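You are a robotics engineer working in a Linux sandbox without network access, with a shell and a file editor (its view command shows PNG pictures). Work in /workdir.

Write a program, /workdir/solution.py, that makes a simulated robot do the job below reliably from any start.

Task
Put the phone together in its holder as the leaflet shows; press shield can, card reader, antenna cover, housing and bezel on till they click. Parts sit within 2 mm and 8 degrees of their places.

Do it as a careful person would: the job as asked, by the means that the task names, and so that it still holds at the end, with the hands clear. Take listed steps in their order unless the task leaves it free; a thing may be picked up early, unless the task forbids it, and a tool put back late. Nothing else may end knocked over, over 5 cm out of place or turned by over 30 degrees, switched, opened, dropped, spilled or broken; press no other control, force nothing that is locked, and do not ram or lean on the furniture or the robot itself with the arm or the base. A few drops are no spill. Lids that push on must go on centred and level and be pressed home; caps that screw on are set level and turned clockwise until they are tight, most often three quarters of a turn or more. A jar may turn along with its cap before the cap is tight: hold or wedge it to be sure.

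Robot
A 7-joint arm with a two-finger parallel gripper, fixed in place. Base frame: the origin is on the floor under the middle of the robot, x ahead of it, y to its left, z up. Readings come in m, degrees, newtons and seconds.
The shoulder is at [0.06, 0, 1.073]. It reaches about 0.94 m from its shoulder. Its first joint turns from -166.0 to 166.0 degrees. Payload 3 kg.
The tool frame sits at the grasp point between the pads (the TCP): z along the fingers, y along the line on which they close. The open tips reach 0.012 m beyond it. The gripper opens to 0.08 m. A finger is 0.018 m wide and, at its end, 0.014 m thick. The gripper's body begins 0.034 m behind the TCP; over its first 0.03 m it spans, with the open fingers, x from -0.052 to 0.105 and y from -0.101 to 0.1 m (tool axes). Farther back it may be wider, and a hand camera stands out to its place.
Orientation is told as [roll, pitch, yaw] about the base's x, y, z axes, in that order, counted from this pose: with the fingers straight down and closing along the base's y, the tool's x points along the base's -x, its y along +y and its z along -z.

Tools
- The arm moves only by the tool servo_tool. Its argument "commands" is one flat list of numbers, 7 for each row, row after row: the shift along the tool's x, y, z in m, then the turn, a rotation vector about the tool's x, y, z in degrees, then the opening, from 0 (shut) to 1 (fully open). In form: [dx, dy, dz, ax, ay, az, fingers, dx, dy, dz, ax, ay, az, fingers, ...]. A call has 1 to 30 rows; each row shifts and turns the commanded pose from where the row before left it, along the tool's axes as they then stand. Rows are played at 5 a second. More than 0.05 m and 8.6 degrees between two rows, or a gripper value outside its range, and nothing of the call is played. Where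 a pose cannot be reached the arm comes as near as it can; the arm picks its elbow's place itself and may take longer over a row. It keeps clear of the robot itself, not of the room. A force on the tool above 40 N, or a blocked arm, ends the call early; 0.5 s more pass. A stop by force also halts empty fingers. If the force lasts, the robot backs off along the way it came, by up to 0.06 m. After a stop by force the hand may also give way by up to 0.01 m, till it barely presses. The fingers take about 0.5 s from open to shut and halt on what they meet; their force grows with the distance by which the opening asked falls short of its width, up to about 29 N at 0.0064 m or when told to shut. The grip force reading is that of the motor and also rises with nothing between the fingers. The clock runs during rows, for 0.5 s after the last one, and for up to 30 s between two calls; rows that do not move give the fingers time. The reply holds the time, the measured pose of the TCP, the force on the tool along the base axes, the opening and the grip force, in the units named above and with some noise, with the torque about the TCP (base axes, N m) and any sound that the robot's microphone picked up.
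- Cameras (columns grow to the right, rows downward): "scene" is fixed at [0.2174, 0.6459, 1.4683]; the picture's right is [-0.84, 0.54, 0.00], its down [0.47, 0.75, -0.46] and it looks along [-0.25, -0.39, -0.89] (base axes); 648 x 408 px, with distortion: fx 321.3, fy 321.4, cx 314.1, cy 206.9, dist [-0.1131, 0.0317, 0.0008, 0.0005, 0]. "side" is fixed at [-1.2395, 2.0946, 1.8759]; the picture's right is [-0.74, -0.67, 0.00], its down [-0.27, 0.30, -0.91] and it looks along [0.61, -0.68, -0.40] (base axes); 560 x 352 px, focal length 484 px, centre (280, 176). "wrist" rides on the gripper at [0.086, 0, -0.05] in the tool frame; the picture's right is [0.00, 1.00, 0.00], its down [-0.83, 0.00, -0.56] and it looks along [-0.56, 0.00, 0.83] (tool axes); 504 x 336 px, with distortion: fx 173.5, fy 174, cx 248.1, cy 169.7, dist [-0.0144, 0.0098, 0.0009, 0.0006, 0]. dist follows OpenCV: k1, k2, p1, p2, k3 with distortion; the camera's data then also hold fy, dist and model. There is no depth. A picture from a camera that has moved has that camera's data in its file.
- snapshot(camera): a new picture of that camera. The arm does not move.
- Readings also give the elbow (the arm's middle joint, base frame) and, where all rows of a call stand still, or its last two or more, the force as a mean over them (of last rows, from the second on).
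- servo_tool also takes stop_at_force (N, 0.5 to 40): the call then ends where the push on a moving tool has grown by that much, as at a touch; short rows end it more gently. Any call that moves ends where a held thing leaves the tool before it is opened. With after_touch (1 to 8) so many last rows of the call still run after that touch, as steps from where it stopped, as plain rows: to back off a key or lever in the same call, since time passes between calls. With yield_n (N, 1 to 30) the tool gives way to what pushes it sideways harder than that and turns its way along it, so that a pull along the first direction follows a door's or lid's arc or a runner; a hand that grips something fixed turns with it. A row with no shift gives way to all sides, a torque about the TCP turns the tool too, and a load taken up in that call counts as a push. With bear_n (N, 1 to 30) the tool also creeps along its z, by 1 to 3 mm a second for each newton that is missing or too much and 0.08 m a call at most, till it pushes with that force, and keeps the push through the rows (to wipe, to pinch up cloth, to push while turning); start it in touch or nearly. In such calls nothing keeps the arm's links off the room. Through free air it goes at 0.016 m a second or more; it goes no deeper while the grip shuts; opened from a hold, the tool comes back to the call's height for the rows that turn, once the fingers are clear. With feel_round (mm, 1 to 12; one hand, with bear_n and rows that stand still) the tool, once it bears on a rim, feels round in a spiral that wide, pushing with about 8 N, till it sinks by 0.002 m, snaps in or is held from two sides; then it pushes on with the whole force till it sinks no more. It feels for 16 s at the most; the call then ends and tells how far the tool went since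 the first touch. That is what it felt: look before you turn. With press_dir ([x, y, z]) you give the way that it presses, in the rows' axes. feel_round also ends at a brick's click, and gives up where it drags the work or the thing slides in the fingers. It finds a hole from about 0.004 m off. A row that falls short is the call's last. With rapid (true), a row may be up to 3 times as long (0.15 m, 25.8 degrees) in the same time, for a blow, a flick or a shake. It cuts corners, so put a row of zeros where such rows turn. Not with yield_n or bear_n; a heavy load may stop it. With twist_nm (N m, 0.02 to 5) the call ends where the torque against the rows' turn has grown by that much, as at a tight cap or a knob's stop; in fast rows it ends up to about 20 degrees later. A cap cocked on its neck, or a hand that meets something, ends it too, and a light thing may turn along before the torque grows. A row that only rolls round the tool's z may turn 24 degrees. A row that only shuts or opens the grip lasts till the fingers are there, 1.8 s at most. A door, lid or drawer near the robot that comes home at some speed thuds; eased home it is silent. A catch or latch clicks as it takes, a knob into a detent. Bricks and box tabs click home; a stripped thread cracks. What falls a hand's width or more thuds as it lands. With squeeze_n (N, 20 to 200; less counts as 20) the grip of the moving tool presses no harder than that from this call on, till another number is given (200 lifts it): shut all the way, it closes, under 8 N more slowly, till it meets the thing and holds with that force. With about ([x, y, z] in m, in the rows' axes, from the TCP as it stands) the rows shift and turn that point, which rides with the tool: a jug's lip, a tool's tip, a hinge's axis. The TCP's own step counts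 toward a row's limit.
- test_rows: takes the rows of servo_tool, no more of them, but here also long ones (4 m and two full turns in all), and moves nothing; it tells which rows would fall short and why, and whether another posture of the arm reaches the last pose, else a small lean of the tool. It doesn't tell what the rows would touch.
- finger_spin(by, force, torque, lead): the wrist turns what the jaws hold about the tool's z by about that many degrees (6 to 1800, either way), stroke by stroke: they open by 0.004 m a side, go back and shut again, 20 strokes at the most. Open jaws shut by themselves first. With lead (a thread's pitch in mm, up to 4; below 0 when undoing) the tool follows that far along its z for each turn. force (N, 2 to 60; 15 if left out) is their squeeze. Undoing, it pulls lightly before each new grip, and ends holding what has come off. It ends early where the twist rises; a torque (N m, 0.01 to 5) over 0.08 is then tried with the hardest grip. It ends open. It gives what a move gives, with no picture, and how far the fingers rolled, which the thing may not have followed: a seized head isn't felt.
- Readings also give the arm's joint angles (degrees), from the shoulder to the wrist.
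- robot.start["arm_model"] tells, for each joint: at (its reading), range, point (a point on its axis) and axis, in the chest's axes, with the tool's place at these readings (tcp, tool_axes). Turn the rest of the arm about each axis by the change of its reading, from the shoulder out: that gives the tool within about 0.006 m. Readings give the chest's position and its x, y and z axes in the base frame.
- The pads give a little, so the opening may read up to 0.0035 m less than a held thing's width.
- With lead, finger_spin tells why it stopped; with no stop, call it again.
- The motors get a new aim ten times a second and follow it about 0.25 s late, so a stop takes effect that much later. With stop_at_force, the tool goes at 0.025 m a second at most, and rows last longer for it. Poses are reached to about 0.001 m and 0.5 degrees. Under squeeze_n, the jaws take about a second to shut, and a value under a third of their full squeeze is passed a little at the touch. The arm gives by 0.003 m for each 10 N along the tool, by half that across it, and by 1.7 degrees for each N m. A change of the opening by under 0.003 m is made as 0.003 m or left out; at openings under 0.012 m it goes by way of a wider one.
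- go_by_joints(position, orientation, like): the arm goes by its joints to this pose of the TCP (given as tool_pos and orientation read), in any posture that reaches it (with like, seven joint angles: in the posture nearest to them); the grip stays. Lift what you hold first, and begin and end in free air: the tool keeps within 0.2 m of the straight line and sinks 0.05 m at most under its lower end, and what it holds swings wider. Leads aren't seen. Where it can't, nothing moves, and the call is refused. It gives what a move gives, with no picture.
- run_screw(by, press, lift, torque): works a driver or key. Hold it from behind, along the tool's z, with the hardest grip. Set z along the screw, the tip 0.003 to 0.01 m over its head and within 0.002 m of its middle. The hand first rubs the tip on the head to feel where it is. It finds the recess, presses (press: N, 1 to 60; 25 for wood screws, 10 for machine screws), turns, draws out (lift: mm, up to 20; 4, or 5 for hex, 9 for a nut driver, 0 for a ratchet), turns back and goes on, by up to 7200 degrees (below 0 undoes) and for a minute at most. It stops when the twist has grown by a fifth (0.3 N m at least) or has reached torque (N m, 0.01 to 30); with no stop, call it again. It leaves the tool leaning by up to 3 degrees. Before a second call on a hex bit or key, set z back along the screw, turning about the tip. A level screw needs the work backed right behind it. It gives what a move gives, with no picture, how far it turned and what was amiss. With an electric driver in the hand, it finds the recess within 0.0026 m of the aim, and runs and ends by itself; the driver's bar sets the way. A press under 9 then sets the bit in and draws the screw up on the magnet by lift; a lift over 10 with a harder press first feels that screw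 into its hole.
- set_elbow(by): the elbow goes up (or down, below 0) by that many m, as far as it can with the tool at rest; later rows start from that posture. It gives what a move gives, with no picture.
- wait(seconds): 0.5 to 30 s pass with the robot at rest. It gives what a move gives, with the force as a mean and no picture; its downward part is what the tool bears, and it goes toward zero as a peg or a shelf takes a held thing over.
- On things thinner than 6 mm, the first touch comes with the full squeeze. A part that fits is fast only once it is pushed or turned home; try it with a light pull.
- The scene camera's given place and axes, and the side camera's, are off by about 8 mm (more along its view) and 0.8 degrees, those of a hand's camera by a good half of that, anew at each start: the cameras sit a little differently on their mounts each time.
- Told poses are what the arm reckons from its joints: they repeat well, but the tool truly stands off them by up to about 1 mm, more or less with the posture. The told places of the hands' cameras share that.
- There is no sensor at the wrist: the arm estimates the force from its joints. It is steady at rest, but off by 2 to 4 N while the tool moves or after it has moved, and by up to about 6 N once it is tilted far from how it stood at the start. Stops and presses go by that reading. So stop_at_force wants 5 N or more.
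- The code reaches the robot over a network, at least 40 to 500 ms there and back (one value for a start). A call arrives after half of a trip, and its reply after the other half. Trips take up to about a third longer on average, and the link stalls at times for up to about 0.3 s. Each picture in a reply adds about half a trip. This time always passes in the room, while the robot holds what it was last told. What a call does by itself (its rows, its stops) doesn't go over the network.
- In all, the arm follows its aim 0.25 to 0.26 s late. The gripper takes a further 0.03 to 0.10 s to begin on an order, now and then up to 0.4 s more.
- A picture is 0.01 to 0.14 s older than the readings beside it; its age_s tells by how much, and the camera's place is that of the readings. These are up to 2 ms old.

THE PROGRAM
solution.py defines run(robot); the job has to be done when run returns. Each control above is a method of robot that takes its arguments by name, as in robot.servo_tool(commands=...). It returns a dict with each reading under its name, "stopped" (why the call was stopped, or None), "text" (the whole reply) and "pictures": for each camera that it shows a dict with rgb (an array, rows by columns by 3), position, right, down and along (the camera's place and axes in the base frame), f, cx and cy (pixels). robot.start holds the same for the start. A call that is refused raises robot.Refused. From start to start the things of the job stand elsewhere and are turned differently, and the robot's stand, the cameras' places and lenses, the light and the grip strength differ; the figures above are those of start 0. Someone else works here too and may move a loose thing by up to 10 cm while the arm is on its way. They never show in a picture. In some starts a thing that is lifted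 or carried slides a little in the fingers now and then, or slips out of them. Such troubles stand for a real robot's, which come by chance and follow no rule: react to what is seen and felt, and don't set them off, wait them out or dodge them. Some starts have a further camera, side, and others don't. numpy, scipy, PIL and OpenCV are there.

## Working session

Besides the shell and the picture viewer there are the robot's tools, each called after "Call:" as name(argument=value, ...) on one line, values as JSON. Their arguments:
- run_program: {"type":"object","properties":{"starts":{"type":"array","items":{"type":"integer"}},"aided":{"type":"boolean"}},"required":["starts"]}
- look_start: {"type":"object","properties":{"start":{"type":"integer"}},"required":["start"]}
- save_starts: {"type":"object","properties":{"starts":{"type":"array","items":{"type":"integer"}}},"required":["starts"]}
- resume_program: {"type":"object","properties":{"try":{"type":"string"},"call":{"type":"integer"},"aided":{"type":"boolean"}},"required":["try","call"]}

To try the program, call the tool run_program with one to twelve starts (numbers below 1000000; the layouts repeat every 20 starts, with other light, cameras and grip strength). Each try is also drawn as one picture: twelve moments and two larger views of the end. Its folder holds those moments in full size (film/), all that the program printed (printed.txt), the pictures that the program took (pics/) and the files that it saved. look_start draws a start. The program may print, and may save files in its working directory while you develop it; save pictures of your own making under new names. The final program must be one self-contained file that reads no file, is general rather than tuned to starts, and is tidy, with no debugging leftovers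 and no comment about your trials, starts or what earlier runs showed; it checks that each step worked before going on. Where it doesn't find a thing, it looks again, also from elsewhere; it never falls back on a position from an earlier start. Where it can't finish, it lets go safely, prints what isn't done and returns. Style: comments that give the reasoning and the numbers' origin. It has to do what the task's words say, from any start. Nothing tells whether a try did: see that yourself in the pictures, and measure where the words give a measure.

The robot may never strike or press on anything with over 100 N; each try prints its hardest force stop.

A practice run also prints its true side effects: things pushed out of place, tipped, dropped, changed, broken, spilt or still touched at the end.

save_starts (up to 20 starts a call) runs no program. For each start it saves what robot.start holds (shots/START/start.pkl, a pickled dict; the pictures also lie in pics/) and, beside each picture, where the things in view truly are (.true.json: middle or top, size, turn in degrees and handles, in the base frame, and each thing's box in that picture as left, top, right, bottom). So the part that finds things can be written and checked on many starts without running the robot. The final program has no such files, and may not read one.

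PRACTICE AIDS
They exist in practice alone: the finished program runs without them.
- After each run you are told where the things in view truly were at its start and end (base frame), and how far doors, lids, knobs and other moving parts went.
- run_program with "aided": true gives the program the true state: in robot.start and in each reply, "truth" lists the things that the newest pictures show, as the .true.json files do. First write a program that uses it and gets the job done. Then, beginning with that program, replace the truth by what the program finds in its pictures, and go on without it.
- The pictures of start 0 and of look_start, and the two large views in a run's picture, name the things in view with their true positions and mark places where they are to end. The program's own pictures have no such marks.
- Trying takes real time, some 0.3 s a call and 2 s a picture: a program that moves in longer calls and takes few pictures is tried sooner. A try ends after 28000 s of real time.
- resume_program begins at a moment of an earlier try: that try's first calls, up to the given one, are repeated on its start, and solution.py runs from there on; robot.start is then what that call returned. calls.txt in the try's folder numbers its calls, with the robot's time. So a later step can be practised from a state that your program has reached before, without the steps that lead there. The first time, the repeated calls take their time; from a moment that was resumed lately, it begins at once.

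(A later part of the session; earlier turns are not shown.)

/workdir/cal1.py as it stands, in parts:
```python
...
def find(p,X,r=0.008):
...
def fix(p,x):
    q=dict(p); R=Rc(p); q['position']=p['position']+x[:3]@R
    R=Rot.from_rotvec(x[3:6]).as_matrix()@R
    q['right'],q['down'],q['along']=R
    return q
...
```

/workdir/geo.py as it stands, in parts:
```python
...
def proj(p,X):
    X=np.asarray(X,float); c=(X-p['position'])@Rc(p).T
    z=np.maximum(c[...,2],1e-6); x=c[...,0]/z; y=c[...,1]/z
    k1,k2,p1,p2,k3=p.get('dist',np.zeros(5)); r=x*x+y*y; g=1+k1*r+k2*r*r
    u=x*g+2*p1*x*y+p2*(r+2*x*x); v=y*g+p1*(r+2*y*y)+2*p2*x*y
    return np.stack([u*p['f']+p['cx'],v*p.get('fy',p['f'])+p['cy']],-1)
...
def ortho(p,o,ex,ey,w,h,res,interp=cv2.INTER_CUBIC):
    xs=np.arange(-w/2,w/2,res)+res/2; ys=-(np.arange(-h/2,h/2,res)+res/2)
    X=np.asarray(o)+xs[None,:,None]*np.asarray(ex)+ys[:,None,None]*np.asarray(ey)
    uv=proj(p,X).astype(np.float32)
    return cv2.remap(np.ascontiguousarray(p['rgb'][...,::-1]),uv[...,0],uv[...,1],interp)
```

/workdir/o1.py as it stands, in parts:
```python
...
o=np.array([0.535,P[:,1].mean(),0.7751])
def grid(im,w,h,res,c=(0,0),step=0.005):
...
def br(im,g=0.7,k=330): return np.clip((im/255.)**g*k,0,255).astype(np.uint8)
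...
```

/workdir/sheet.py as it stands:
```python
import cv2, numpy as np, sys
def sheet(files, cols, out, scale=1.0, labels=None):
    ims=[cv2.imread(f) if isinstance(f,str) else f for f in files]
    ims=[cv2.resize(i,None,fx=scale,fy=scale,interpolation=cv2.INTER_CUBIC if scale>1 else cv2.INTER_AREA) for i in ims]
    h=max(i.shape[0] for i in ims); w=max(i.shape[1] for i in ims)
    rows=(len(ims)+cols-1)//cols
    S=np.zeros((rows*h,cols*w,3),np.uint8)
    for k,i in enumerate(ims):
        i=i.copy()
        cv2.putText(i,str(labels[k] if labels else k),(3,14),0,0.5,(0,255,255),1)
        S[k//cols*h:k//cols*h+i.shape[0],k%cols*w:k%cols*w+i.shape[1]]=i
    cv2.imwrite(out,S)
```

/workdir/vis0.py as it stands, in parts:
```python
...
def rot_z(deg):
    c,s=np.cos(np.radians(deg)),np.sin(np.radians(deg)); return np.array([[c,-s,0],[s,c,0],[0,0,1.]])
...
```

Call:
run_program(starts=[5,11,12,13,14,15,16,17,18,19], aided=true)

```text
start 5: the program ran to its end; ended at 86 s after 65 calls; force stops 0; side effects: none; picture: runs/010_start5/film.png
truly, at the start (base frame, m): main camera middle [0.453, 0.527, 0.751], turned -128.0 degrees; small camera middle [0.507, 0.469, 0.751], turned 39.0 degrees; earpiece middle [0.556, 0.567, 0.75], turned 27.0 degrees; loudspeaker middle [0.501, 0.536, 0.75], turned 90.0 degrees; charging port middle [0.388, 0.48, 0.749], turned -151.0 degrees; haptic motor middle [0.425, 0.487, 0.75], turned 27.0 degrees; main board middle [0.288, 0.664, 0.75], turned -144.0 degrees; pouch battery middle [0.328, 0.725, 0.751], turned -45.0 degrees; shield can middle [0.359, 0.511, 0.749], turned -121.0 degrees; card reader middle [0.442, 0.666, 0.749], turned 132.0 degrees; antenna cover middle [0.158, 0.654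, 0.749], turned -156.0 degrees; back housing middle [0.226, 0.742, 0.754], turned -45.0 degrees; camera bezel middle [0.435, 0.441, 0.75], turned 59.0 degrees; phone frame middle [0.357, 0.612, 0.774], turned -45.0 degrees; work tray middle [0.357, 0.612, 0.756], turned -45.0 degrees
truly, at the end (base frame, m): main camera middle [0.453, 0.527, 0.751], turned -128.0 degrees; small camera middle [0.507, 0.469, 0.751], turned 39.0 degrees; earpiece middle [0.556, 0.567, 0.75], turned 27.0 degrees; loudspeaker middle [0.501, 0.536, 0.75], turned 90.0 degrees; charging port middle [0.388, 0.48, 0.749], turned -151.0 degrees; haptic motor middle [0.425, 0.487, 0.75], turned 27.0 degrees; main board middle [0.288, 0.664, 0.75], turned -144.0 degrees; pouch battery middle [0.328, 0.725, 0.751], turned -45.0 degrees; shield can middle [0.359, 0.511, 0.749], turned -121.0 degrees; card reader middle [0.442, 0.666, 0.749], turned 132.0 degrees; antenna cover middle [0.158, 0.654, 0.749], turned -156.0 degrees; back housing middle [0.226, 0.742, 0.754], turned -45.0 degrees; camera bezel middle [0.435, 0.441, 0.75], turned 59.0 degrees; phone frame middle [0.357, 0.612, 0.774], turned -45.0 degrees; work tray middle [0.357, 0.612, 0.756], turned -45.0 degrees; phone leaflet middle [0.465, 0.876, 0.873], turned -50.0 degrees

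start 11: the program ran to its end; ended at 109 s after 67 calls; force stops 0; side effects: none; picture: runs/010_start11/film.png
truly, at the start (base frame, m): main camera middle [0.59, 0.455, 0.751], turned -111.0 degrees; small camera middle [0.672, 0.521, 0.751], turned -62.0 degrees; earpiece middle [0.527, 0.426, 0.75], turned -103.0 degrees; loudspeaker middle [0.569, 0.407, 0.75], turned -139.0 degrees; charging port middle [0.556, 0.466, 0.749], turned 128.0 degrees; haptic motor middle [0.677, 0.485, 0.75], turned 47.0 degrees; main board middle [0.303, 0.592, 0.75], turned 98.0 degrees; pouch battery middle [0.472, 0.643, 0.751], turned 132.0 degrees; shield can middle [0.522, 0.354, 0.749], turned 13.0 degrees; card reader middle [0.614, 0.578, 0.749], turned 89.0 degrees; antenna cover middle [0.427, 0.581, 0.749], turned 103.0 degrees; back housing middle [0.368, 0.672, 0.754], turned -45.0 degrees; camera bezel middle [0.65, 0.418, 0.75], turned -114.0 degrees
truly, at the end (base frame, m): main camera middle [0.59, 0.455, 0.751], turned -111.0 degrees; small camera middle [0.672, 0.521, 0.751], turned -62.0 degrees; earpiece middle [0.527, 0.426, 0.75], turned -103.0 degrees; loudspeaker middle [0.569, 0.407, 0.75], turned -139.0 degrees; charging port middle [0.556, 0.466, 0.749], turned 128.0 degrees; haptic motor middle [0.677, 0.485, 0.75], turned 47.0 degrees; main board middle [0.303, 0.592, 0.75], turned 98.0 degrees; pouch battery middle [0.472, 0.643, 0.751], turned 132.0 degrees; shield can middle [0.522, 0.354, 0.749], turned 13.0 degrees; card reader middle [0.614, 0.578, 0.749], turned 89.0 degrees; antenna cover middle [0.427, 0.581, 0.749], turned 103.0 degrees; back housing middle [0.368, 0.672, 0.754], turned -45.0 degrees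; camera bezel middle [0.65, 0.418, 0.75], turned -114.0 degrees; phone frame middle [0.499, 0.541, 0.774], turned -45.0 degrees; work tray middle [0.499, 0.541, 0.756], turned -45.0 degrees; phone leaflet middle [0.774, 0.674, 0.873], turned -37.0 degrees

start 12: the program ran to its end; ended at 102 s after 65 calls; force stops 0; side effects: none; picture: runs/010_start12/film.png
truly, at the start (base frame, m): main camera middle [0.352, 0.363, 0.751], turned -135.0 degrees; small camera middle [0.345, 0.491, 0.751], turned -105.0 degrees; earpiece middle [0.257, 0.335, 0.75], turned -104.0 degrees; loudspeaker middle [0.211, 0.4, 0.75], turned 0.0 degrees; charging port middle [0.383, 0.496, 0.749], turned -127.0 degrees; haptic motor middle [0.376, 0.344, 0.75], turned 43.0 degrees; main board middle [0.046, 0.555, 0.75], turned 87.0 degrees; pouch battery middle [0.202, 0.607, 0.751], turned 34.0 degrees; shield can middle [0.31, 0.4, 0.749], turned 134.0 degrees; card reader middle [0.276, 0.642, 0.749], turned 26.0 degrees; antenna cover middle [0.175, 0.531, 0.749], turned 0.0 degrees; back housing middle [0.12, 0.636, 0.754], turned -45.0 degrees; camera bezel middle [0.354, 0.571, 0.75], turned 90.0 degrees; phone frame middle [0.251, 0.506, 0.774], turned -45.0 degrees; work tray middle [0.251, 0.506, 0.756], turned -45.0 degrees; phone leaflet middle [0.443, 0.758, 0.873], turned -34.0 degrees
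truly, at the end (base frame, m): main camera middle [0.352, 0.363, 0.751], turned -135.0 degrees; small camera middle [0.345, 0.491, 0.751], turned -105.0 degrees; earpiece middle [0.257, 0.335, 0.75], turned -104.0 degrees; loudspeaker middle [0.211, 0.4, 0.75], turned 0.0 degrees; charging port middle [0.383, 0.496, 0.749], turned -127.0 degrees; haptic motor middle [0.376, 0.344, 0.75], turned 43.0 degrees; main board middle [0.046, 0.555, 0.75], turned 87.0 degrees; pouch battery middle [0.202, 0.607, 0.751], turned 34.0 degrees; shield can middle [0.31, 0.4, 0.749], turned 134.0 degrees; card reader middle [0.276, 0.642, 0.749], turned 26.0 degrees; antenna cover middle [0.175, 0.531, 0.749], turned 0.0 degrees; back housing middle [0.12, 0.636, 0.754], turned -45.0 degrees; camera bezel middle [0.354, 0.571, 0.75], turned 90.0 degrees; phone frame middle [0.251, 0.506, 0.774], turned -45.0 degrees; work tray middle [0.251, 0.506, 0.756], turned -45.0 degrees; phone leaflet middle [0.443, 0.758, 0.873], turned -34.0 degrees

start 13: the program ran to its end; ended at 97 s after 65 calls; force stops 0; side effects: none; picture: runs/010_start13/film.png
truly, at the start (base frame, m): main camera middle [0.637, 0.347, 0.751], turned 147.0 degrees; loudspeaker middle [0.699, 0.431, 0.75], turned -61.0 degrees; main board middle [0.508, 0.525, 0.75], turned 96.0 degrees; pouch battery middle [0.54, 0.584, 0.751], turned -45.0 degrees; shield can middle [0.529, 0.365, 0.749], turned 171.0 degrees; antenna cover middle [0.447, 0.491, 0.749], turned -45.0 degrees; back housing middle [0.438, 0.601, 0.754], turned -45.0 degrees; camera bezel middle [0.661, 0.291, 0.75], turned -45.0 degrees; phone frame middle [0.569, 0.47, 0.774], turned -45.0 degrees; work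 tray middle [0.569, 0.47, 0.756], turned -45.0 degrees
truly, at the end (base frame, m): main camera middle [0.637, 0.347, 0.751], turned 147.0 degrees; small camera middle [0.59, 0.601, 0.751], turned -58.0 degrees; earpiece middle [0.592, 0.315, 0.75], turned -83.0 degrees; loudspeaker middle [0.699, 0.431, 0.75], turned -61.0 degrees; charging port middle [0.59, 0.395, 0.749], turned -69.0 degrees; haptic motor middle [0.717, 0.362, 0.75], turned 40.0 degrees; main board middle [0.508, 0.525, 0.75], turned 96.0 degrees; pouch battery middle [0.54, 0.584, 0.751], turned -45.0 degrees; shield can middle [0.529, 0.365, 0.749], turned 171.0 degrees; card reader middle [0.623, 0.265, 0.749], turned -148.0 degrees; antenna cover middle [0.447, 0.491, 0.749], turned -45.0 degrees; back housing middle [0.438, 0.601, 0.754], turned -45.0 degrees; camera bezel middle [0.661, 0.291, 0.75], turned -45.0 degrees; phone frame middle [0.569, 0.47, 0.774], turned -45.0 degrees; work tray middle [0.569, 0.47, 0.756], turned -45.0 degrees; phone leaflet middle [0.764, 0.723, 0.873], turned -43.0 degrees

start 14: the program ran to its end; ended at 102 s after 67 calls; force stops 0; side effects: none; picture: runs/010_start14/film.png
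truly, at the start (base frame, m): main camera middle [0.382, 0.464, 0.751], turned 18.0 degrees; small camera middle [0.429, 0.619, 0.751], turned 57.0 degrees; earpiece middle [0.553, 0.513, 0.75], turned 60.0 degrees; loudspeaker middle [0.296, 0.46, 0.75], turned -115.0 degrees; charging port middle [0.379, 0.662, 0.749], turned 145.0 degrees; haptic motor middle [0.361, 0.374, 0.75], turned -4.0 degrees; main board middle [0.242, 0.648, 0.75], turned -69.0 degrees; pouch battery middle [0.293, 0.69, 0.751], turned -45.0 degrees; shield can middle [0.462, 0.518, 0.749], turned 133.0 degrees; card reader middle [0.492, 0.563, 0.749], turned -112.0 degrees; antenna cover middle [0.233, 0.508, 0.749], turned -77.0 degrees; back housing middle [0.191, 0.707, 0.754], turned -45.0 degrees; camera bezel middle [0.412, 0.424, 0.75], turned 79.0 degrees
truly, at the end (base frame, m): main camera middle [0.382, 0.464, 0.751], turned 18.0 degrees; small camera middle [0.429, 0.619, 0.751], turned 57.0 degrees; earpiece middle [0.553, 0.513, 0.75], turned 60.0 degrees; loudspeaker middle [0.296, 0.46, 0.75], turned -115.0 degrees; charging port middle [0.379, 0.662, 0.749], turned 145.0 degrees; haptic motor middle [0.361, 0.374, 0.75], turned -4.0 degrees; main board middle [0.242, 0.648, 0.75], turned -69.0 degrees; pouch battery middle [0.293, 0.69, 0.751], turned -45.0 degrees; shield can middle [0.462, 0.518, 0.749], turned 133.0 degrees; card reader middle [0.492, 0.563, 0.749], turned -112.0 degrees; antenna cover middle [0.233, 0.508, 0.749], turned -77.0 degrees; back housing middle [0.191, 0.707, 0.754], turned -45.0 degrees; camera bezel middle [0.412, 0.424, 0.75], turned 79.0 degrees; phone frame middle [0.322, 0.576, 0.774], turned -45.0 degrees; work tray middle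 [0.322, 0.576, 0.756], turned -45.0 degrees; phone leaflet middle [0.426, 0.823, 0.873], turned -48.0 degrees

start 15: the program ran to its end; ended at 87 s after 67 calls; force stops 0; side effects: none; picture: runs/010_start15/film.png
truly, at the start (base frame, m): main camera middle [0.049, 0.566, 0.751], turned -34.0 degrees; small camera middle [0.429, 0.489, 0.751], turned 48.0 degrees; earpiece middle [0.292, 0.299, 0.75], turned 118.0 degrees; loudspeaker middle [0.378, 0.508, 0.75], turned 108.0 degrees; charging port middle [0.366, 0.442, 0.749], turned -51.0 degrees; haptic motor middle [0.339, 0.559, 0.75], turned 148.0 degrees; main board middle [0.1, 0.497, 0.75], turned -51.0 degrees; pouch battery middle [0.222, 0.619, 0.751], turned -45.0 degrees; shield can middle [0.318, 0.403, 0.749], turned 47.0 degrees; card reader middle [0.303, 0.614, 0.749], turned 153.0 degrees; antenna cover middle [0.158, 0.54, 0.749], turned -168.0 degrees; back housing middle [0.12, 0.636, 0.754], turned -45.0 degrees; camera bezel middle [0.223, 0.37, 0.75], turned -53.0 degrees
truly, at the end (base frame, m): main camera middle [0.049, 0.566, 0.751], turned -34.0 degrees; small camera middle [0.429, 0.489, 0.751], turned 48.0 degrees; earpiece middle [0.292, 0.299, 0.75], turned 118.0 degrees; loudspeaker middle [0.378, 0.508, 0.75], turned 108.0 degrees; charging port middle [0.366, 0.442, 0.749], turned -51.0 degrees; haptic motor middle [0.339, 0.559, 0.75], turned 148.0 degrees; main board middle [0.1, 0.497, 0.75], turned -51.0 degrees; pouch battery middle [0.222, 0.619, 0.751], turned -45.0 degrees; shield can middle [0.318, 0.403, 0.749], turned 47.0 degrees; card reader middle [0.303, 0.614, 0.749], turned 153.0 degrees; antenna cover middle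 [0.158, 0.54, 0.749], turned -168.0 degrees; back housing middle [0.12, 0.636, 0.754], turned -45.0 degrees; camera bezel middle [0.223, 0.37, 0.75], turned -53.0 degrees; phone frame middle [0.251, 0.506, 0.774], turned -45.0 degrees; work tray middle [0.251, 0.506, 0.756], turned -45.0 degrees; phone leaflet middle [0.483, 0.71, 0.873], turned -53.0 degrees

start 16: the program ran to its end; ended at 74 s after 65 calls; force stops 0; side effects: none; picture: runs/010_start16/film.png
truly, at the start (base frame, m): main camera middle [0.334, 0.639, 0.751], turned -129.0 degrees; small camera middle [0.368, 0.321, 0.751], turned -87.0 degrees; earpiece middle [0.394, 0.291, 0.75], turned -41.0 degrees; loudspeaker middle [0.515, 0.327, 0.75], turned -89.0 degrees; charging port middle [0.547, 0.385, 0.749], turned 57.0 degrees; haptic motor middle [0.564, 0.31, 0.75], turned 11.0 degrees; main board middle [0.31, 0.496, 0.75], turned -45.0 degrees; pouch battery middle [0.363, 0.549, 0.751], turned -45.0 degrees; shield can middle [0.429, 0.241, 0.749], turned -135.0 degrees; card reader middle [0.388, 0.596, 0.749], turned 33.0 degrees; antenna cover middle [0.27, 0.455, 0.749], turned -45.0 degrees; back housing middle [0.262, 0.566, 0.754], turned -45.0 degrees; camera bezel middle [0.331, 0.344, 0.75], turned 136.0 degrees; phone frame middle [0.392, 0.435, 0.774], turned -45.0 degrees; work tray middle [0.392, 0.435, 0.756], turned -45.0 degrees; phone leaflet middle [0.639, 0.585, 0.873], turned -42.0 degrees
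truly, at the end (base frame, m): main camera middle [0.334, 0.639, 0.751], turned -129.0 degrees; small camera middle [0.368, 0.321, 0.751], turned -87.0 degrees; earpiece middle [0.394, 0.291, 0.75], turned -41.0 degrees; loudspeaker middle [0.515, 0.327, 0.75], turned -89.0 degrees; charging port middle [0.547, 0.385, 0.749], turned 57.0 degrees; haptic motor middle [0.564, 0.31, 0.75], turned 11.0 degrees; main board middle [0.31, 0.496, 0.75], turned -45.0 degrees; pouch battery middle [0.363, 0.549, 0.751], turned -45.0 degrees; shield can middle [0.429, 0.241, 0.749], turned -135.0 degrees; card reader middle [0.388, 0.596, 0.749], turned 33.0 degrees; antenna cover middle [0.27, 0.455, 0.749], turned -45.0 degrees; back housing middle [0.262, 0.566, 0.754], turned -45.0 degrees; camera bezel middle [0.331, 0.344, 0.75], turned 136.0 degrees; phone frame middle [0.392, 0.435, 0.774], turned -45.0 degrees; work tray middle [0.392, 0.435, 0.756], turned -45.0 degrees; phone leaflet middle [0.639, 0.585, 0.873], turned -42.0 degrees

start 17: the program ran to its end; ended at 99 s after 65 calls; force stops 0; side effects: none; picture: runs/010_start17/film.png
truly, at the start (base frame, m): main camera middle [0.355, 0.366, 0.751], turned 78.0 degrees; small camera middle [0.281, 0.378, 0.751], turned -154.0 degrees; earpiece middle [0.437, 0.296, 0.75], turned 79.0 degrees; loudspeaker middle [0.38, 0.31, 0.75], turned -135.0 degrees; charging port middle [0.453, 0.539, 0.749], turned -131.0 degrees; haptic motor middle [0.433, 0.376, 0.75], turned 179.0 degrees; main board middle [0.178, 0.492, 0.75], turned 124.0 degrees; pouch battery middle [0.328, 0.584, 0.751], turned -45.0 degrees; shield can middle [0.525, 0.445, 0.749], turned 25.0 degrees;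 card reader middle [0.455, 0.407, 0.749], turned 28.0 degrees; antenna cover middle [0.284, 0.486, 0.749], turned -150.0 degrees; back housing middle [0.226, 0.601, 0.754], turned -45.0 degrees; camera bezel middle [0.421, 0.573, 0.75], turned -45.0 degrees; phone frame middle [0.357, 0.47, 0.774], turned -45.0 degrees; work tray middle [0.357, 0.47, 0.756], turned -45.0 degrees
truly, at the end (base frame, m): main camera middle [0.355, 0.366, 0.751], turned 78.0 degrees; small camera middle [0.281, 0.378, 0.751], turned -154.0 degrees; earpiece middle [0.437, 0.296, 0.75], turned 79.0 degrees; loudspeaker middle [0.38, 0.31, 0.75], turned -135.0 degrees; charging port middle [0.453, 0.539, 0.749], turned -131.0 degrees; haptic motor middle [0.433, 0.376, 0.75], turned 179.0 degrees; main board middle [0.178, 0.492, 0.75], turned 124.0 degrees; pouch battery middle [0.328, 0.584, 0.751], turned -45.0 degrees; shield can middle [0.525, 0.445, 0.749], turned 25.0 degrees; card reader middle [0.455, 0.407, 0.749], turned 28.0 degrees; antenna cover middle [0.284, 0.486, 0.749], turned -150.0 degrees; back housing middle [0.226, 0.601, 0.754], turned -45.0 degrees; camera bezel middle [0.421, 0.573, 0.75], turned -45.0 degrees; phone frame middle [0.357, 0.47, 0.774], turned -45.0 degrees; work tray middle [0.357, 0.47, 0.756], turned -45.0 degrees; phone leaflet middle [0.628, 0.603, 0.873], turned -33.0 degrees

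start 18: the program ran to its end; ended at 83 s after 67 calls; force stops 0; side effects: none; picture: runs/010_start18/film.png
truly, at the start (base frame, m): main camera middle [0.469, 0.494, 0.751], turned -61.0 degrees; small camera middle [0.279, 0.753, 0.751], turned -140.0 degrees; earpiece middle [0.363, 0.677, 0.75], turned -58.0 degrees; loudspeaker middle [0.521, 0.523, 0.75], turned 108.0 degrees; charging port middle [0.404, 0.642, 0.749], turned 32.0 degrees; haptic motor middle [0.339, 0.423, 0.75], turned 16.0 degrees; main board middle [0.26, 0.622, 0.75], turned 31.0 degrees; pouch battery middle [0.293, 0.69, 0.751], turned -45.0 degrees; shield can middle [0.263, 0.486, 0.749], turned 96.0 degrees; card reader middle [0.399, 0.376, 0.749], turned 124.0 degrees; antenna cover middle [0.17, 0.578, 0.749], turned -112.0 degrees; back housing middle [0.182, 0.679, 0.754], turned -44.0 degrees; camera bezel middle [0.459, 0.532, 0.75], turned -134.0 degrees
truly, at the end (base frame, m): main camera middle [0.469, 0.494, 0.751], turned -61.0 degrees; small camera middle [0.279, 0.753, 0.751], turned -140.0 degrees; earpiece middle [0.363, 0.677, 0.75], turned -58.0 degrees; loudspeaker middle [0.521, 0.523, 0.75], turned 108.0 degrees; charging port middle [0.404, 0.642, 0.749], turned 32.0 degrees; haptic motor middle [0.339, 0.423, 0.75], turned 16.0 degrees; main board middle [0.26, 0.622, 0.75], turned 31.0 degrees; pouch battery middle [0.293, 0.69, 0.751], turned -45.0 degrees; shield can middle [0.263, 0.486, 0.749], turned 96.0 degrees; card reader middle [0.399, 0.376, 0.749], turned 124.0 degrees; antenna cover middle [0.17, 0.578, 0.749], turned -112.0 degrees; back housing middle [0.182, 0.679, 0.754], turned -44.0 degrees; camera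 bezel middle [0.459, 0.532, 0.75], turned -134.0 degrees; phone frame middle [0.322, 0.576, 0.774], turned -45.0 degrees; work tray middle [0.322, 0.576, 0.756], turned -45.0 degrees; phone leaflet middle [0.578, 0.736, 0.873], turned -54.0 degrees

start 19: the program ran to its end; ended at 90 s after 65 calls; force stops 0; side effects: none; picture: runs/010_start19/film.png
truly, at the start (base frame, m): main camera middle [0.245, 0.643, 0.751], turned -33.0 degrees; small camera middle [0.457, 0.444, 0.751], turned -168.0 degrees; earpiece middle [0.354, 0.242, 0.75], turned 13.0 degrees; loudspeaker middle [0.433, 0.373, 0.75], turned -73.0 degrees; charging port middle [0.332, 0.271, 0.749], turned -117.0 degrees; haptic motor middle [0.388, 0.418, 0.75], turned 93.0 degrees; main board middle [0.247, 0.469, 0.75], turned 166.0 degrees; pouch battery middle [0.301, 0.559, 0.751], turned -24.0 degrees; shield can middle [0.425, 0.48, 0.749], turned 71.0 degrees; card reader middle [0.468, 0.339, 0.749], turned -137.0 degrees; antenna cover middle [0.188, 0.41, 0.749], turned 2.0 degrees; back housing middle [0.191, 0.566, 0.754], turned -45.0 degrees; camera bezel middle [0.488, 0.397, 0.75], turned -164.0 degrees; phone frame middle [0.322, 0.435, 0.774], turned -45.0 degrees; work tray middle [0.322, 0.435, 0.756], turned -45.0 degrees; phone leaflet middle [0.531, 0.625, 0.873], turned -48.0 degrees
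truly, at the end (base frame, m): main camera middle [0.245, 0.643, 0.751], turned -33.0 degrees; small camera middle [0.457, 0.444, 0.751], turned -168.0 degrees; earpiece middle [0.354, 0.242, 0.75], turned 13.0 degrees; loudspeaker middle [0.433, 0.373, 0.75], turned -73.0 degrees; charging port middle [0.332, 0.271, 0.749], turned -117.0 degrees; haptic motor middle [0.388, 0.418, 0.75], turned 93.0 degrees; main board middle [0.247, 0.469, 0.75], turned 166.0 degrees; pouch battery middle [0.301, 0.559, 0.751], turned -24.0 degrees; shield can middle [0.425, 0.48, 0.749], turned 71.0 degrees; card reader middle [0.468, 0.339, 0.749], turned -137.0 degrees; antenna cover middle [0.188, 0.41, 0.749], turned 2.0 degrees; back housing middle [0.191, 0.566, 0.754], turned -45.0 degrees; camera bezel middle [0.488, 0.397, 0.75], turned -164.0 degrees; phone frame middle [0.322, 0.435, 0.774], turned -45.0 degrees; work tray middle [0.322, 0.435, 0.756], turned -45.0 degrees; phone leaflet middle [0.531, 0.625, 0.873], turned -48.0 degrees
truly, parts that move: postal box inner wall turns from 90 (shut) to 0 (open) degrees: 0 at the start, 0 to 0 on the way, 0 at the end
```

```bash
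cd /workdir; cat > data.py <<'E'
import pickle,glob,cv2,numpy as np
def load(i):
    d=glob.glob(f'runs/009_start{i}')+glob.glob(f'runs/010_start{i}'); d=d[0]
    S=pickle.load(open(d+'/shots.pkl','rb')); T=S.pop()
    fs=sorted(glob.glob(d+'/pics/*_wrist.png'))[1:]
    assert len(fs)==len(S)
    for s,f in zip(S,fs): s['pic']['rgb']=cv2.imread(f)[...,::-1].copy()
    return S,T
E
cat > lay.py <<'E'
from data import *
from sheet import *
ims=[]
for i in range(20):
    S,T=load(i); f=T['phone frame']; c=np.array(f['centre'][:2]); a=np.radians(f['yaw']); R=np.array([[np.cos(a),np.sin(a)],[-np.sin(a),np.cos(a)]])
    im=np.full((380,560,3),255,np.uint8)
    def box(p,w,h,yaw,col,fill=False):
        q=cv2.boxPoints(((0,0),(w*1000,h*1000),yaw))+p*1000; q=np.c_[280+q[:,0],230-q[:,1]]
        (cv2.fillPoly(im,[np.int32(q*16)],col,16,4) if fill else cv2.polylines(im,[np.int32(q*16)],True,col,1,16,4))
    box(np.zeros(2),.46,.24,0,(255,0,0)); box(np.zeros(2),.096,.19,0,(90,90,90),True)
    for n,t in T.items():
        if n in('work tray','phone frame'): continue
        p=R@(np.array(t['centre'][:2])-c); y=t['yaw']-f['yaw']
        box(p,*t['size'][:2],y,(0,0,200),n!='phone leaflet')
        if n=='phone leaflet': continue
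        ax=0 if n in('main board','pouch battery','shield can','back housing') else 1
        d=np.array([np.cos(np.radians(y+90*ax)),np.sin(np.radians(y+90*ax))])
        for s in(-1,1): box(p+s*d*(t['size'][ax]/2+.009),.014,.018,y+90*ax,(0,150,0))
    ims.append(im)
    print(i,len(T),[s['rep']['joint angles'] for s in S if s['tag']=='cal'][2::4])
sheet(ims,4,'v/a.png',0.88)
E
python3 lay.py
```

```text
0 16 [[70.6, 28.4, -7.6, 122.5, 7.8, 29.3, 102.4], [58.5, 31.6, 12.1, 117.2, -12.1, 32.5, -55.9]]
1 16 [[77.0, 32.7, -5.3, 114.1, 5.3, 33.4, 112.8], [74.8, 37.0, 4.3, 106.0, -4.1, 37.2, -53.5]]
2 16 [[32.4, 21.5, -10.4, 135.2, 9.6, 23.9, 103.7], [22.4, 24.2, 6.7, 130.0, -5.7, 25.8, -56.3]]
3 16 [[35.6, 20.3, -23.0, 139.7, 20.0, 22.8, 85.4], [12.2, 19.7, 6.6, 138.1, -5.4, 22.6, -66.7]]
4 16 [[60.2, 38.0, -9.3, 104.5, 9.6, 38.3, 90.5], [36.4, 41.8, 24.5, 102.5, -24.7, 40.9, -60.7]]
5 16 [[73.5, 43.3, -10.6, 95.3, 10.7, 42.4, 103.0], [57.1, 47.8, 16.9, 88.3, -17.4, 46.4, -54.3]]
6 16 [[69.3, 45.6, -1.7, 89.8, 2.0, 44.9, 111.6], [64.7, 51.3, 12.8, 80.6, -13.2, 49.4, -53.4]]
7 16 [[72.4, 49.6, -16.8, 85.0, 17.7, 47.9, 94.2], [53.6, 52.5, 16.0, 79.4, -16.1, 50.3, -60.9]]
8 16 [[69.0, 39.5, -18.5, 104.4, 18.8, 38.6, 84.9], [45.1, 39.7, 14.9, 102.9, -14.7, 39.2, -66.9]]
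9 16 [[82.0, 39.5, -13.1, 102.9, 13.7, 38.8, 106.1], [70.0, 43.1, 7.5, 94.9, -7.3, 42.1, -54.1]]
10 16 [[57.5, 21.1, 1.3, 135.2, -2.0, 23.9, 105.9], [49.6, 24.3, 17.1, 131.3, -15.7, 26.3, -55.7]]
11 16 [[85.3, 56.7, -43.6, 87.9, 45.5, 54.4, 71.7], [68.9, 46.7, -12.9, 89.4, 13.2, 45.5, -84.4]]
12 16 [[88.9, 26.2, -18.1, 128.1, 17.3, 27.8, 102.2], [77.2, 28.4, 0.3, 121.9, -0.5, 29.8, -57.1]]
13 16 [[60.5, 47.0, -21.0, 91.3, 21.4, 45.6, 75.6], [37.9, 44.4, 13.8, 93.7, -13.7, 43.7, -77.2]]
14 16 [[81.3, 37.3, -16.3, 107.7, 16.4, 37.2, 99.9], [61.2, 40.3, 12.6, 101.1, -12.2, 40.0, -54.7]]
15 16 [[73.4, 24.8, -3.7, 128.5, 4.0, 27.0, 111.1], [74.7, 28.4, 2.8, 122.0, -2.7, 29.5, -55.5]]
16 16 [[68.4, 26.4, -14.7, 126.9, 13.9, 28.3, 87.6], [43.7, 27.7, 16.8, 125.2, -16.0, 29.3, -62.1]]
17 16 [[81.9, 29.0, -22.9, 124.4, 21.9, 30.8, 87.3], [56.0, 28.7, 9.8, 122.1, -9.1, 29.9, -62.5]]
18 16 [[65.8, 35.8, -0.4, 108.3, 0.1, 35.6, 110.2], [61.0, 40.1, 12.8, 101.5, -12.7, 39.6, -54.3]]
19 16 [[71.3, 21.5, -11.1, 135.3, 10.8, 23.8, 95.7], [49.9, 24.1, 16.9, 131.5, -15.4, 25.9, -56.0]]
```

View /workdir/v/a.png

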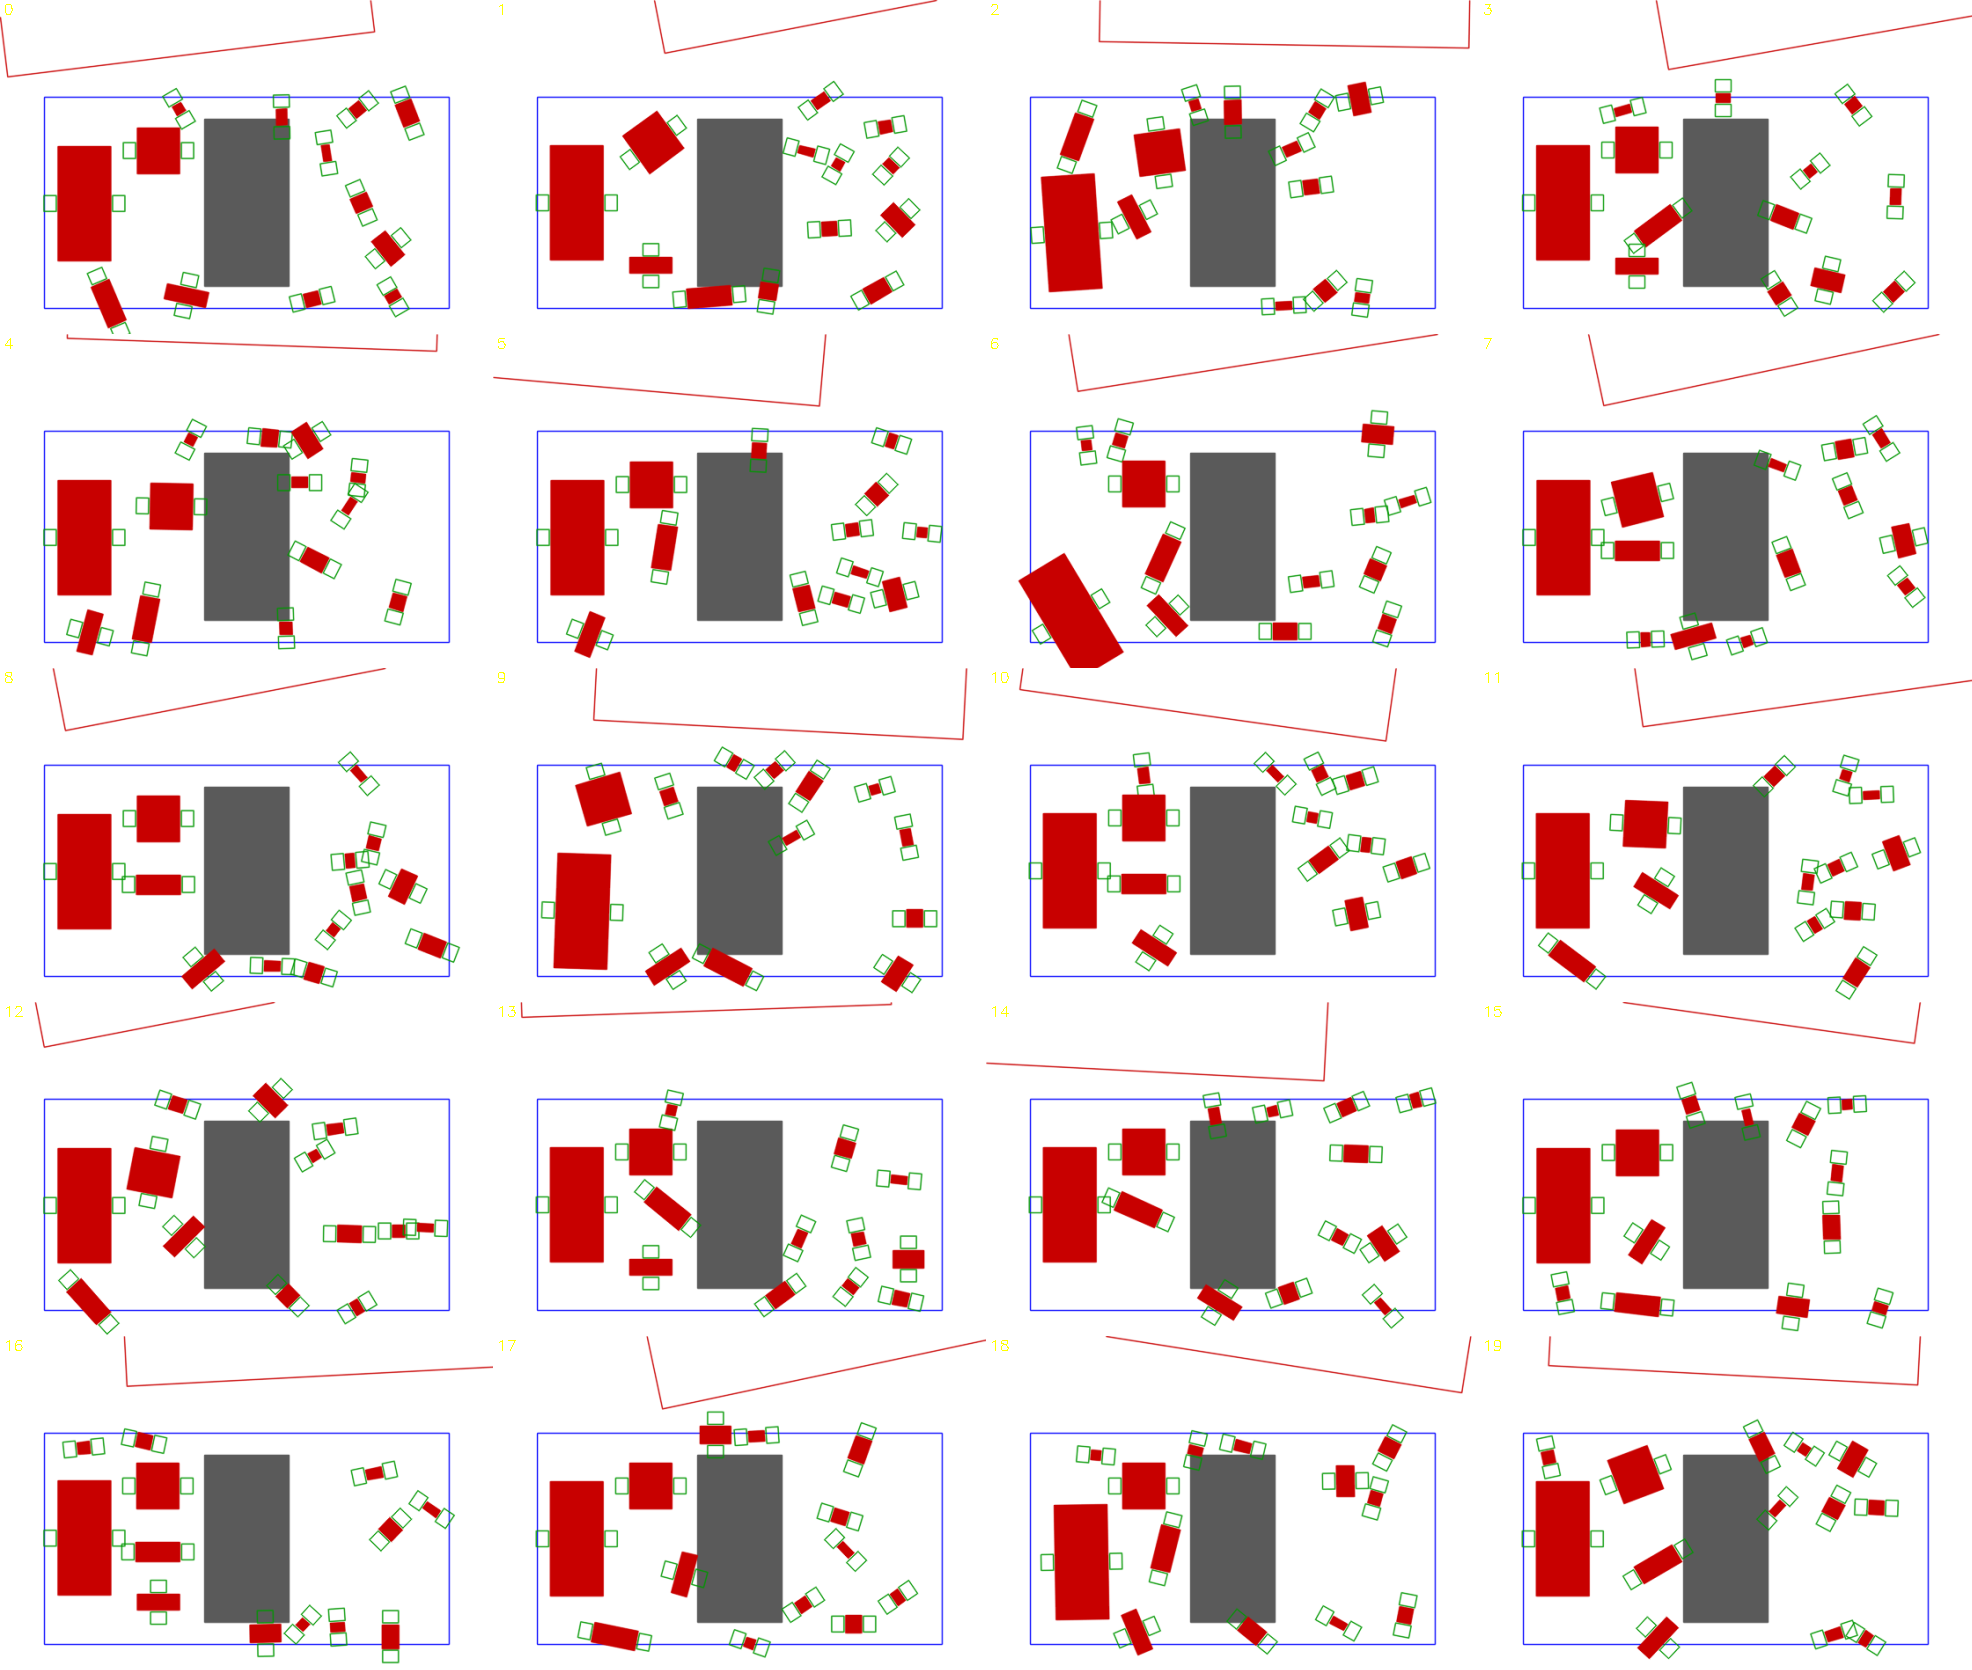

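```bash
cd /workdir; cat > cal3.py <<'E'
from cal1 import *
from data import load
from vis0 import rot_z
np.set_printoptions(suppress=True,linewidth=200,precision=2)
D=np.array([[x,y,0] for x in(-.0256,.0256) for y in (.019,-.037)])
out={}
for n in range(20):
    S,T=load(n); S=[s for s in S if s['tag']=='cal']
    f=T['phone frame']; x=np.r_[np.zeros(6),f['centre'][:2],f['yaw']]
    pts=lambda x:D@rot_z(x[8]).T+[x[6],x[7],0.7744]
    for it in range(2):
        obs=[(i,j,find(fix(s['pic'],x),pts(x)[j],0.009 if it==0 else 0.004)) for i,s in enumerate(S) for j in range(4)]
        obs=[o for o in obs if o[2] is not None and o[2][1]<222]
        res=lambda x:np.concatenate([proj(fix(S[i]['pic'],x),pts(x)[j])-uv for i,j,uv in obs])
        x=least_squares(res,x,loss='soft_l1',f_scale=0.3,x_scale=[1e-3]*8+[.1]).x
    e=np.hypot(*res(x).reshape(-1,2).T)
    print(n,len(obs),'med %.2f max %.2f'%(np.median(e),e.max()),x[:3]*1000,np.degrees(x[3:6]),(x[6:8]-f['centre'][:2])*1000,round(x[8]-f['yaw'],2))
    out[n]=x
pickle.dump(out,open('cal20.pkl','wb'))
E
python3 cal3.py
python3 -c "
from o1 import *
from data import load
from vis0 import rot_z
C=pickle.load(open('cal20.pkl','rb'))
n=12;S,T=load(n); x=C[n]; R=rot_z(x[8])
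S=[s for s in S if s['tag']=='cal']
ims=[grid(br(ortho(fix(S[i]['pic'],x),[x[6],x[7],0.765],R[:,1],-R[:,0],0.21,0.11,0.00022),0.8,290),0.21,0.11,0.00022) for i in (2,3,6,0)]
sheet(ims,2,'v/a.png')
"
```

```text
0 22 med 0.15 max 0.56 [-1.69 -1.04 -1.91] [-0.52 -0.44 -0.63] [-1.38  0.48] 0.1
1 29 med 0.18 max 0.40 [-2.31  2.7   1.24] [0.26 0.65 0.32] [-1.61  0.33] -0.02
2 25 med 0.25 max 0.91 [-1.03 -1.62  1.04] [ 0.09 -0.18 -0.35] [ 1.03 -1.8 ] -0.17
3 25 med 0.33 max 0.58 [ 4.96  4.28 -2.67] [-0.21 -0.18 -0.37] [-0.86  1.27] 0.05
4 26 med 0.34 max 1.72 [-3.27 -2.76 -7.18] [-0.02 -0.41 -0.09] [ 0.9  -2.37] 0.15
5 25 med 0.14 max 0.34 [ 0.14  2.27 -0.81] [-0.14 -0.37 -0.11] [0.54 0.45] 0.08
6 22 med 0.26 max 0.67 [ 1.03 -1.42 10.4 ] [0.1  0.05 0.11] [ 0.58 -1.38] -0.03
7 26 med 0.16 max 0.75 [-1.33 -0.53 -7.77] [ 0.08 -0.01 -0.36] [-2.97  0.2 ] -0.09
8 22 med 0.19 max 0.48 [ 0.58 -3.09  2.4 ] [ 0.45 -0.09 -0.23] [-0.54 -2.1 ] -0.04
9 24 med 0.17 max 0.83 [4.57 1.53 0.32] [-0.22  0.06  0.37] [-1.09 -0.73] 0.01
10 29 med 0.32 max 0.66 [-0.59  5.06 -1.6 ] [-0.06 -0.19  0.16] [-2.23 -2.15] -0.09
11 30 med 0.24 max 0.47 [-2.33  2.21 -2.7 ] [0.04 0.26 0.04] [-0.56 -1.33] -0.03
12 22 med 0.22 max 0.58 [ 5.64 -4.65  2.84] [ 0.08 -0.24  0.11] [0.64 1.55] 0.01
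13 26 med 0.28 max 0.58 [  1.12  -0.71 -12.91] [-0.07  0.08 -0.35] [-1.07 -0.17] -0.08
14 28 med 0.31 max 0.67 [-4.41  1.45 -8.76] [ 0.55 -0.23 -0.06] [-0.78 -0.29] 0.01
15 24 med 0.17 max 0.44 [-1.32 -1.6   4.93] [ 0.21 -0.33  0.19] [1.03 0.75] 0.14
16 24 med 0.19 max 0.54 [ 0.52 -0.55  1.86] [-0.47 -0.29  0.31] [-0.37 -1.53] 0.05
17 26 med 0.28 max 0.65 [-2.89  0.16  1.36] [ 0.17  0.33 -0.66] [-0.49 -0.89] -0.04
18 25 med 0.23 max 0.63 [ 1.2  -1.06 -2.65] [-0.49 -0.62 -0.32] [ 0.85 -0.05] -0.13
19 24 med 0.18 max 0.40 [  2.56  -2.79 -10.44] [ 0.24 -0.25 -0.13] [0.36 1.62] 0.01
```

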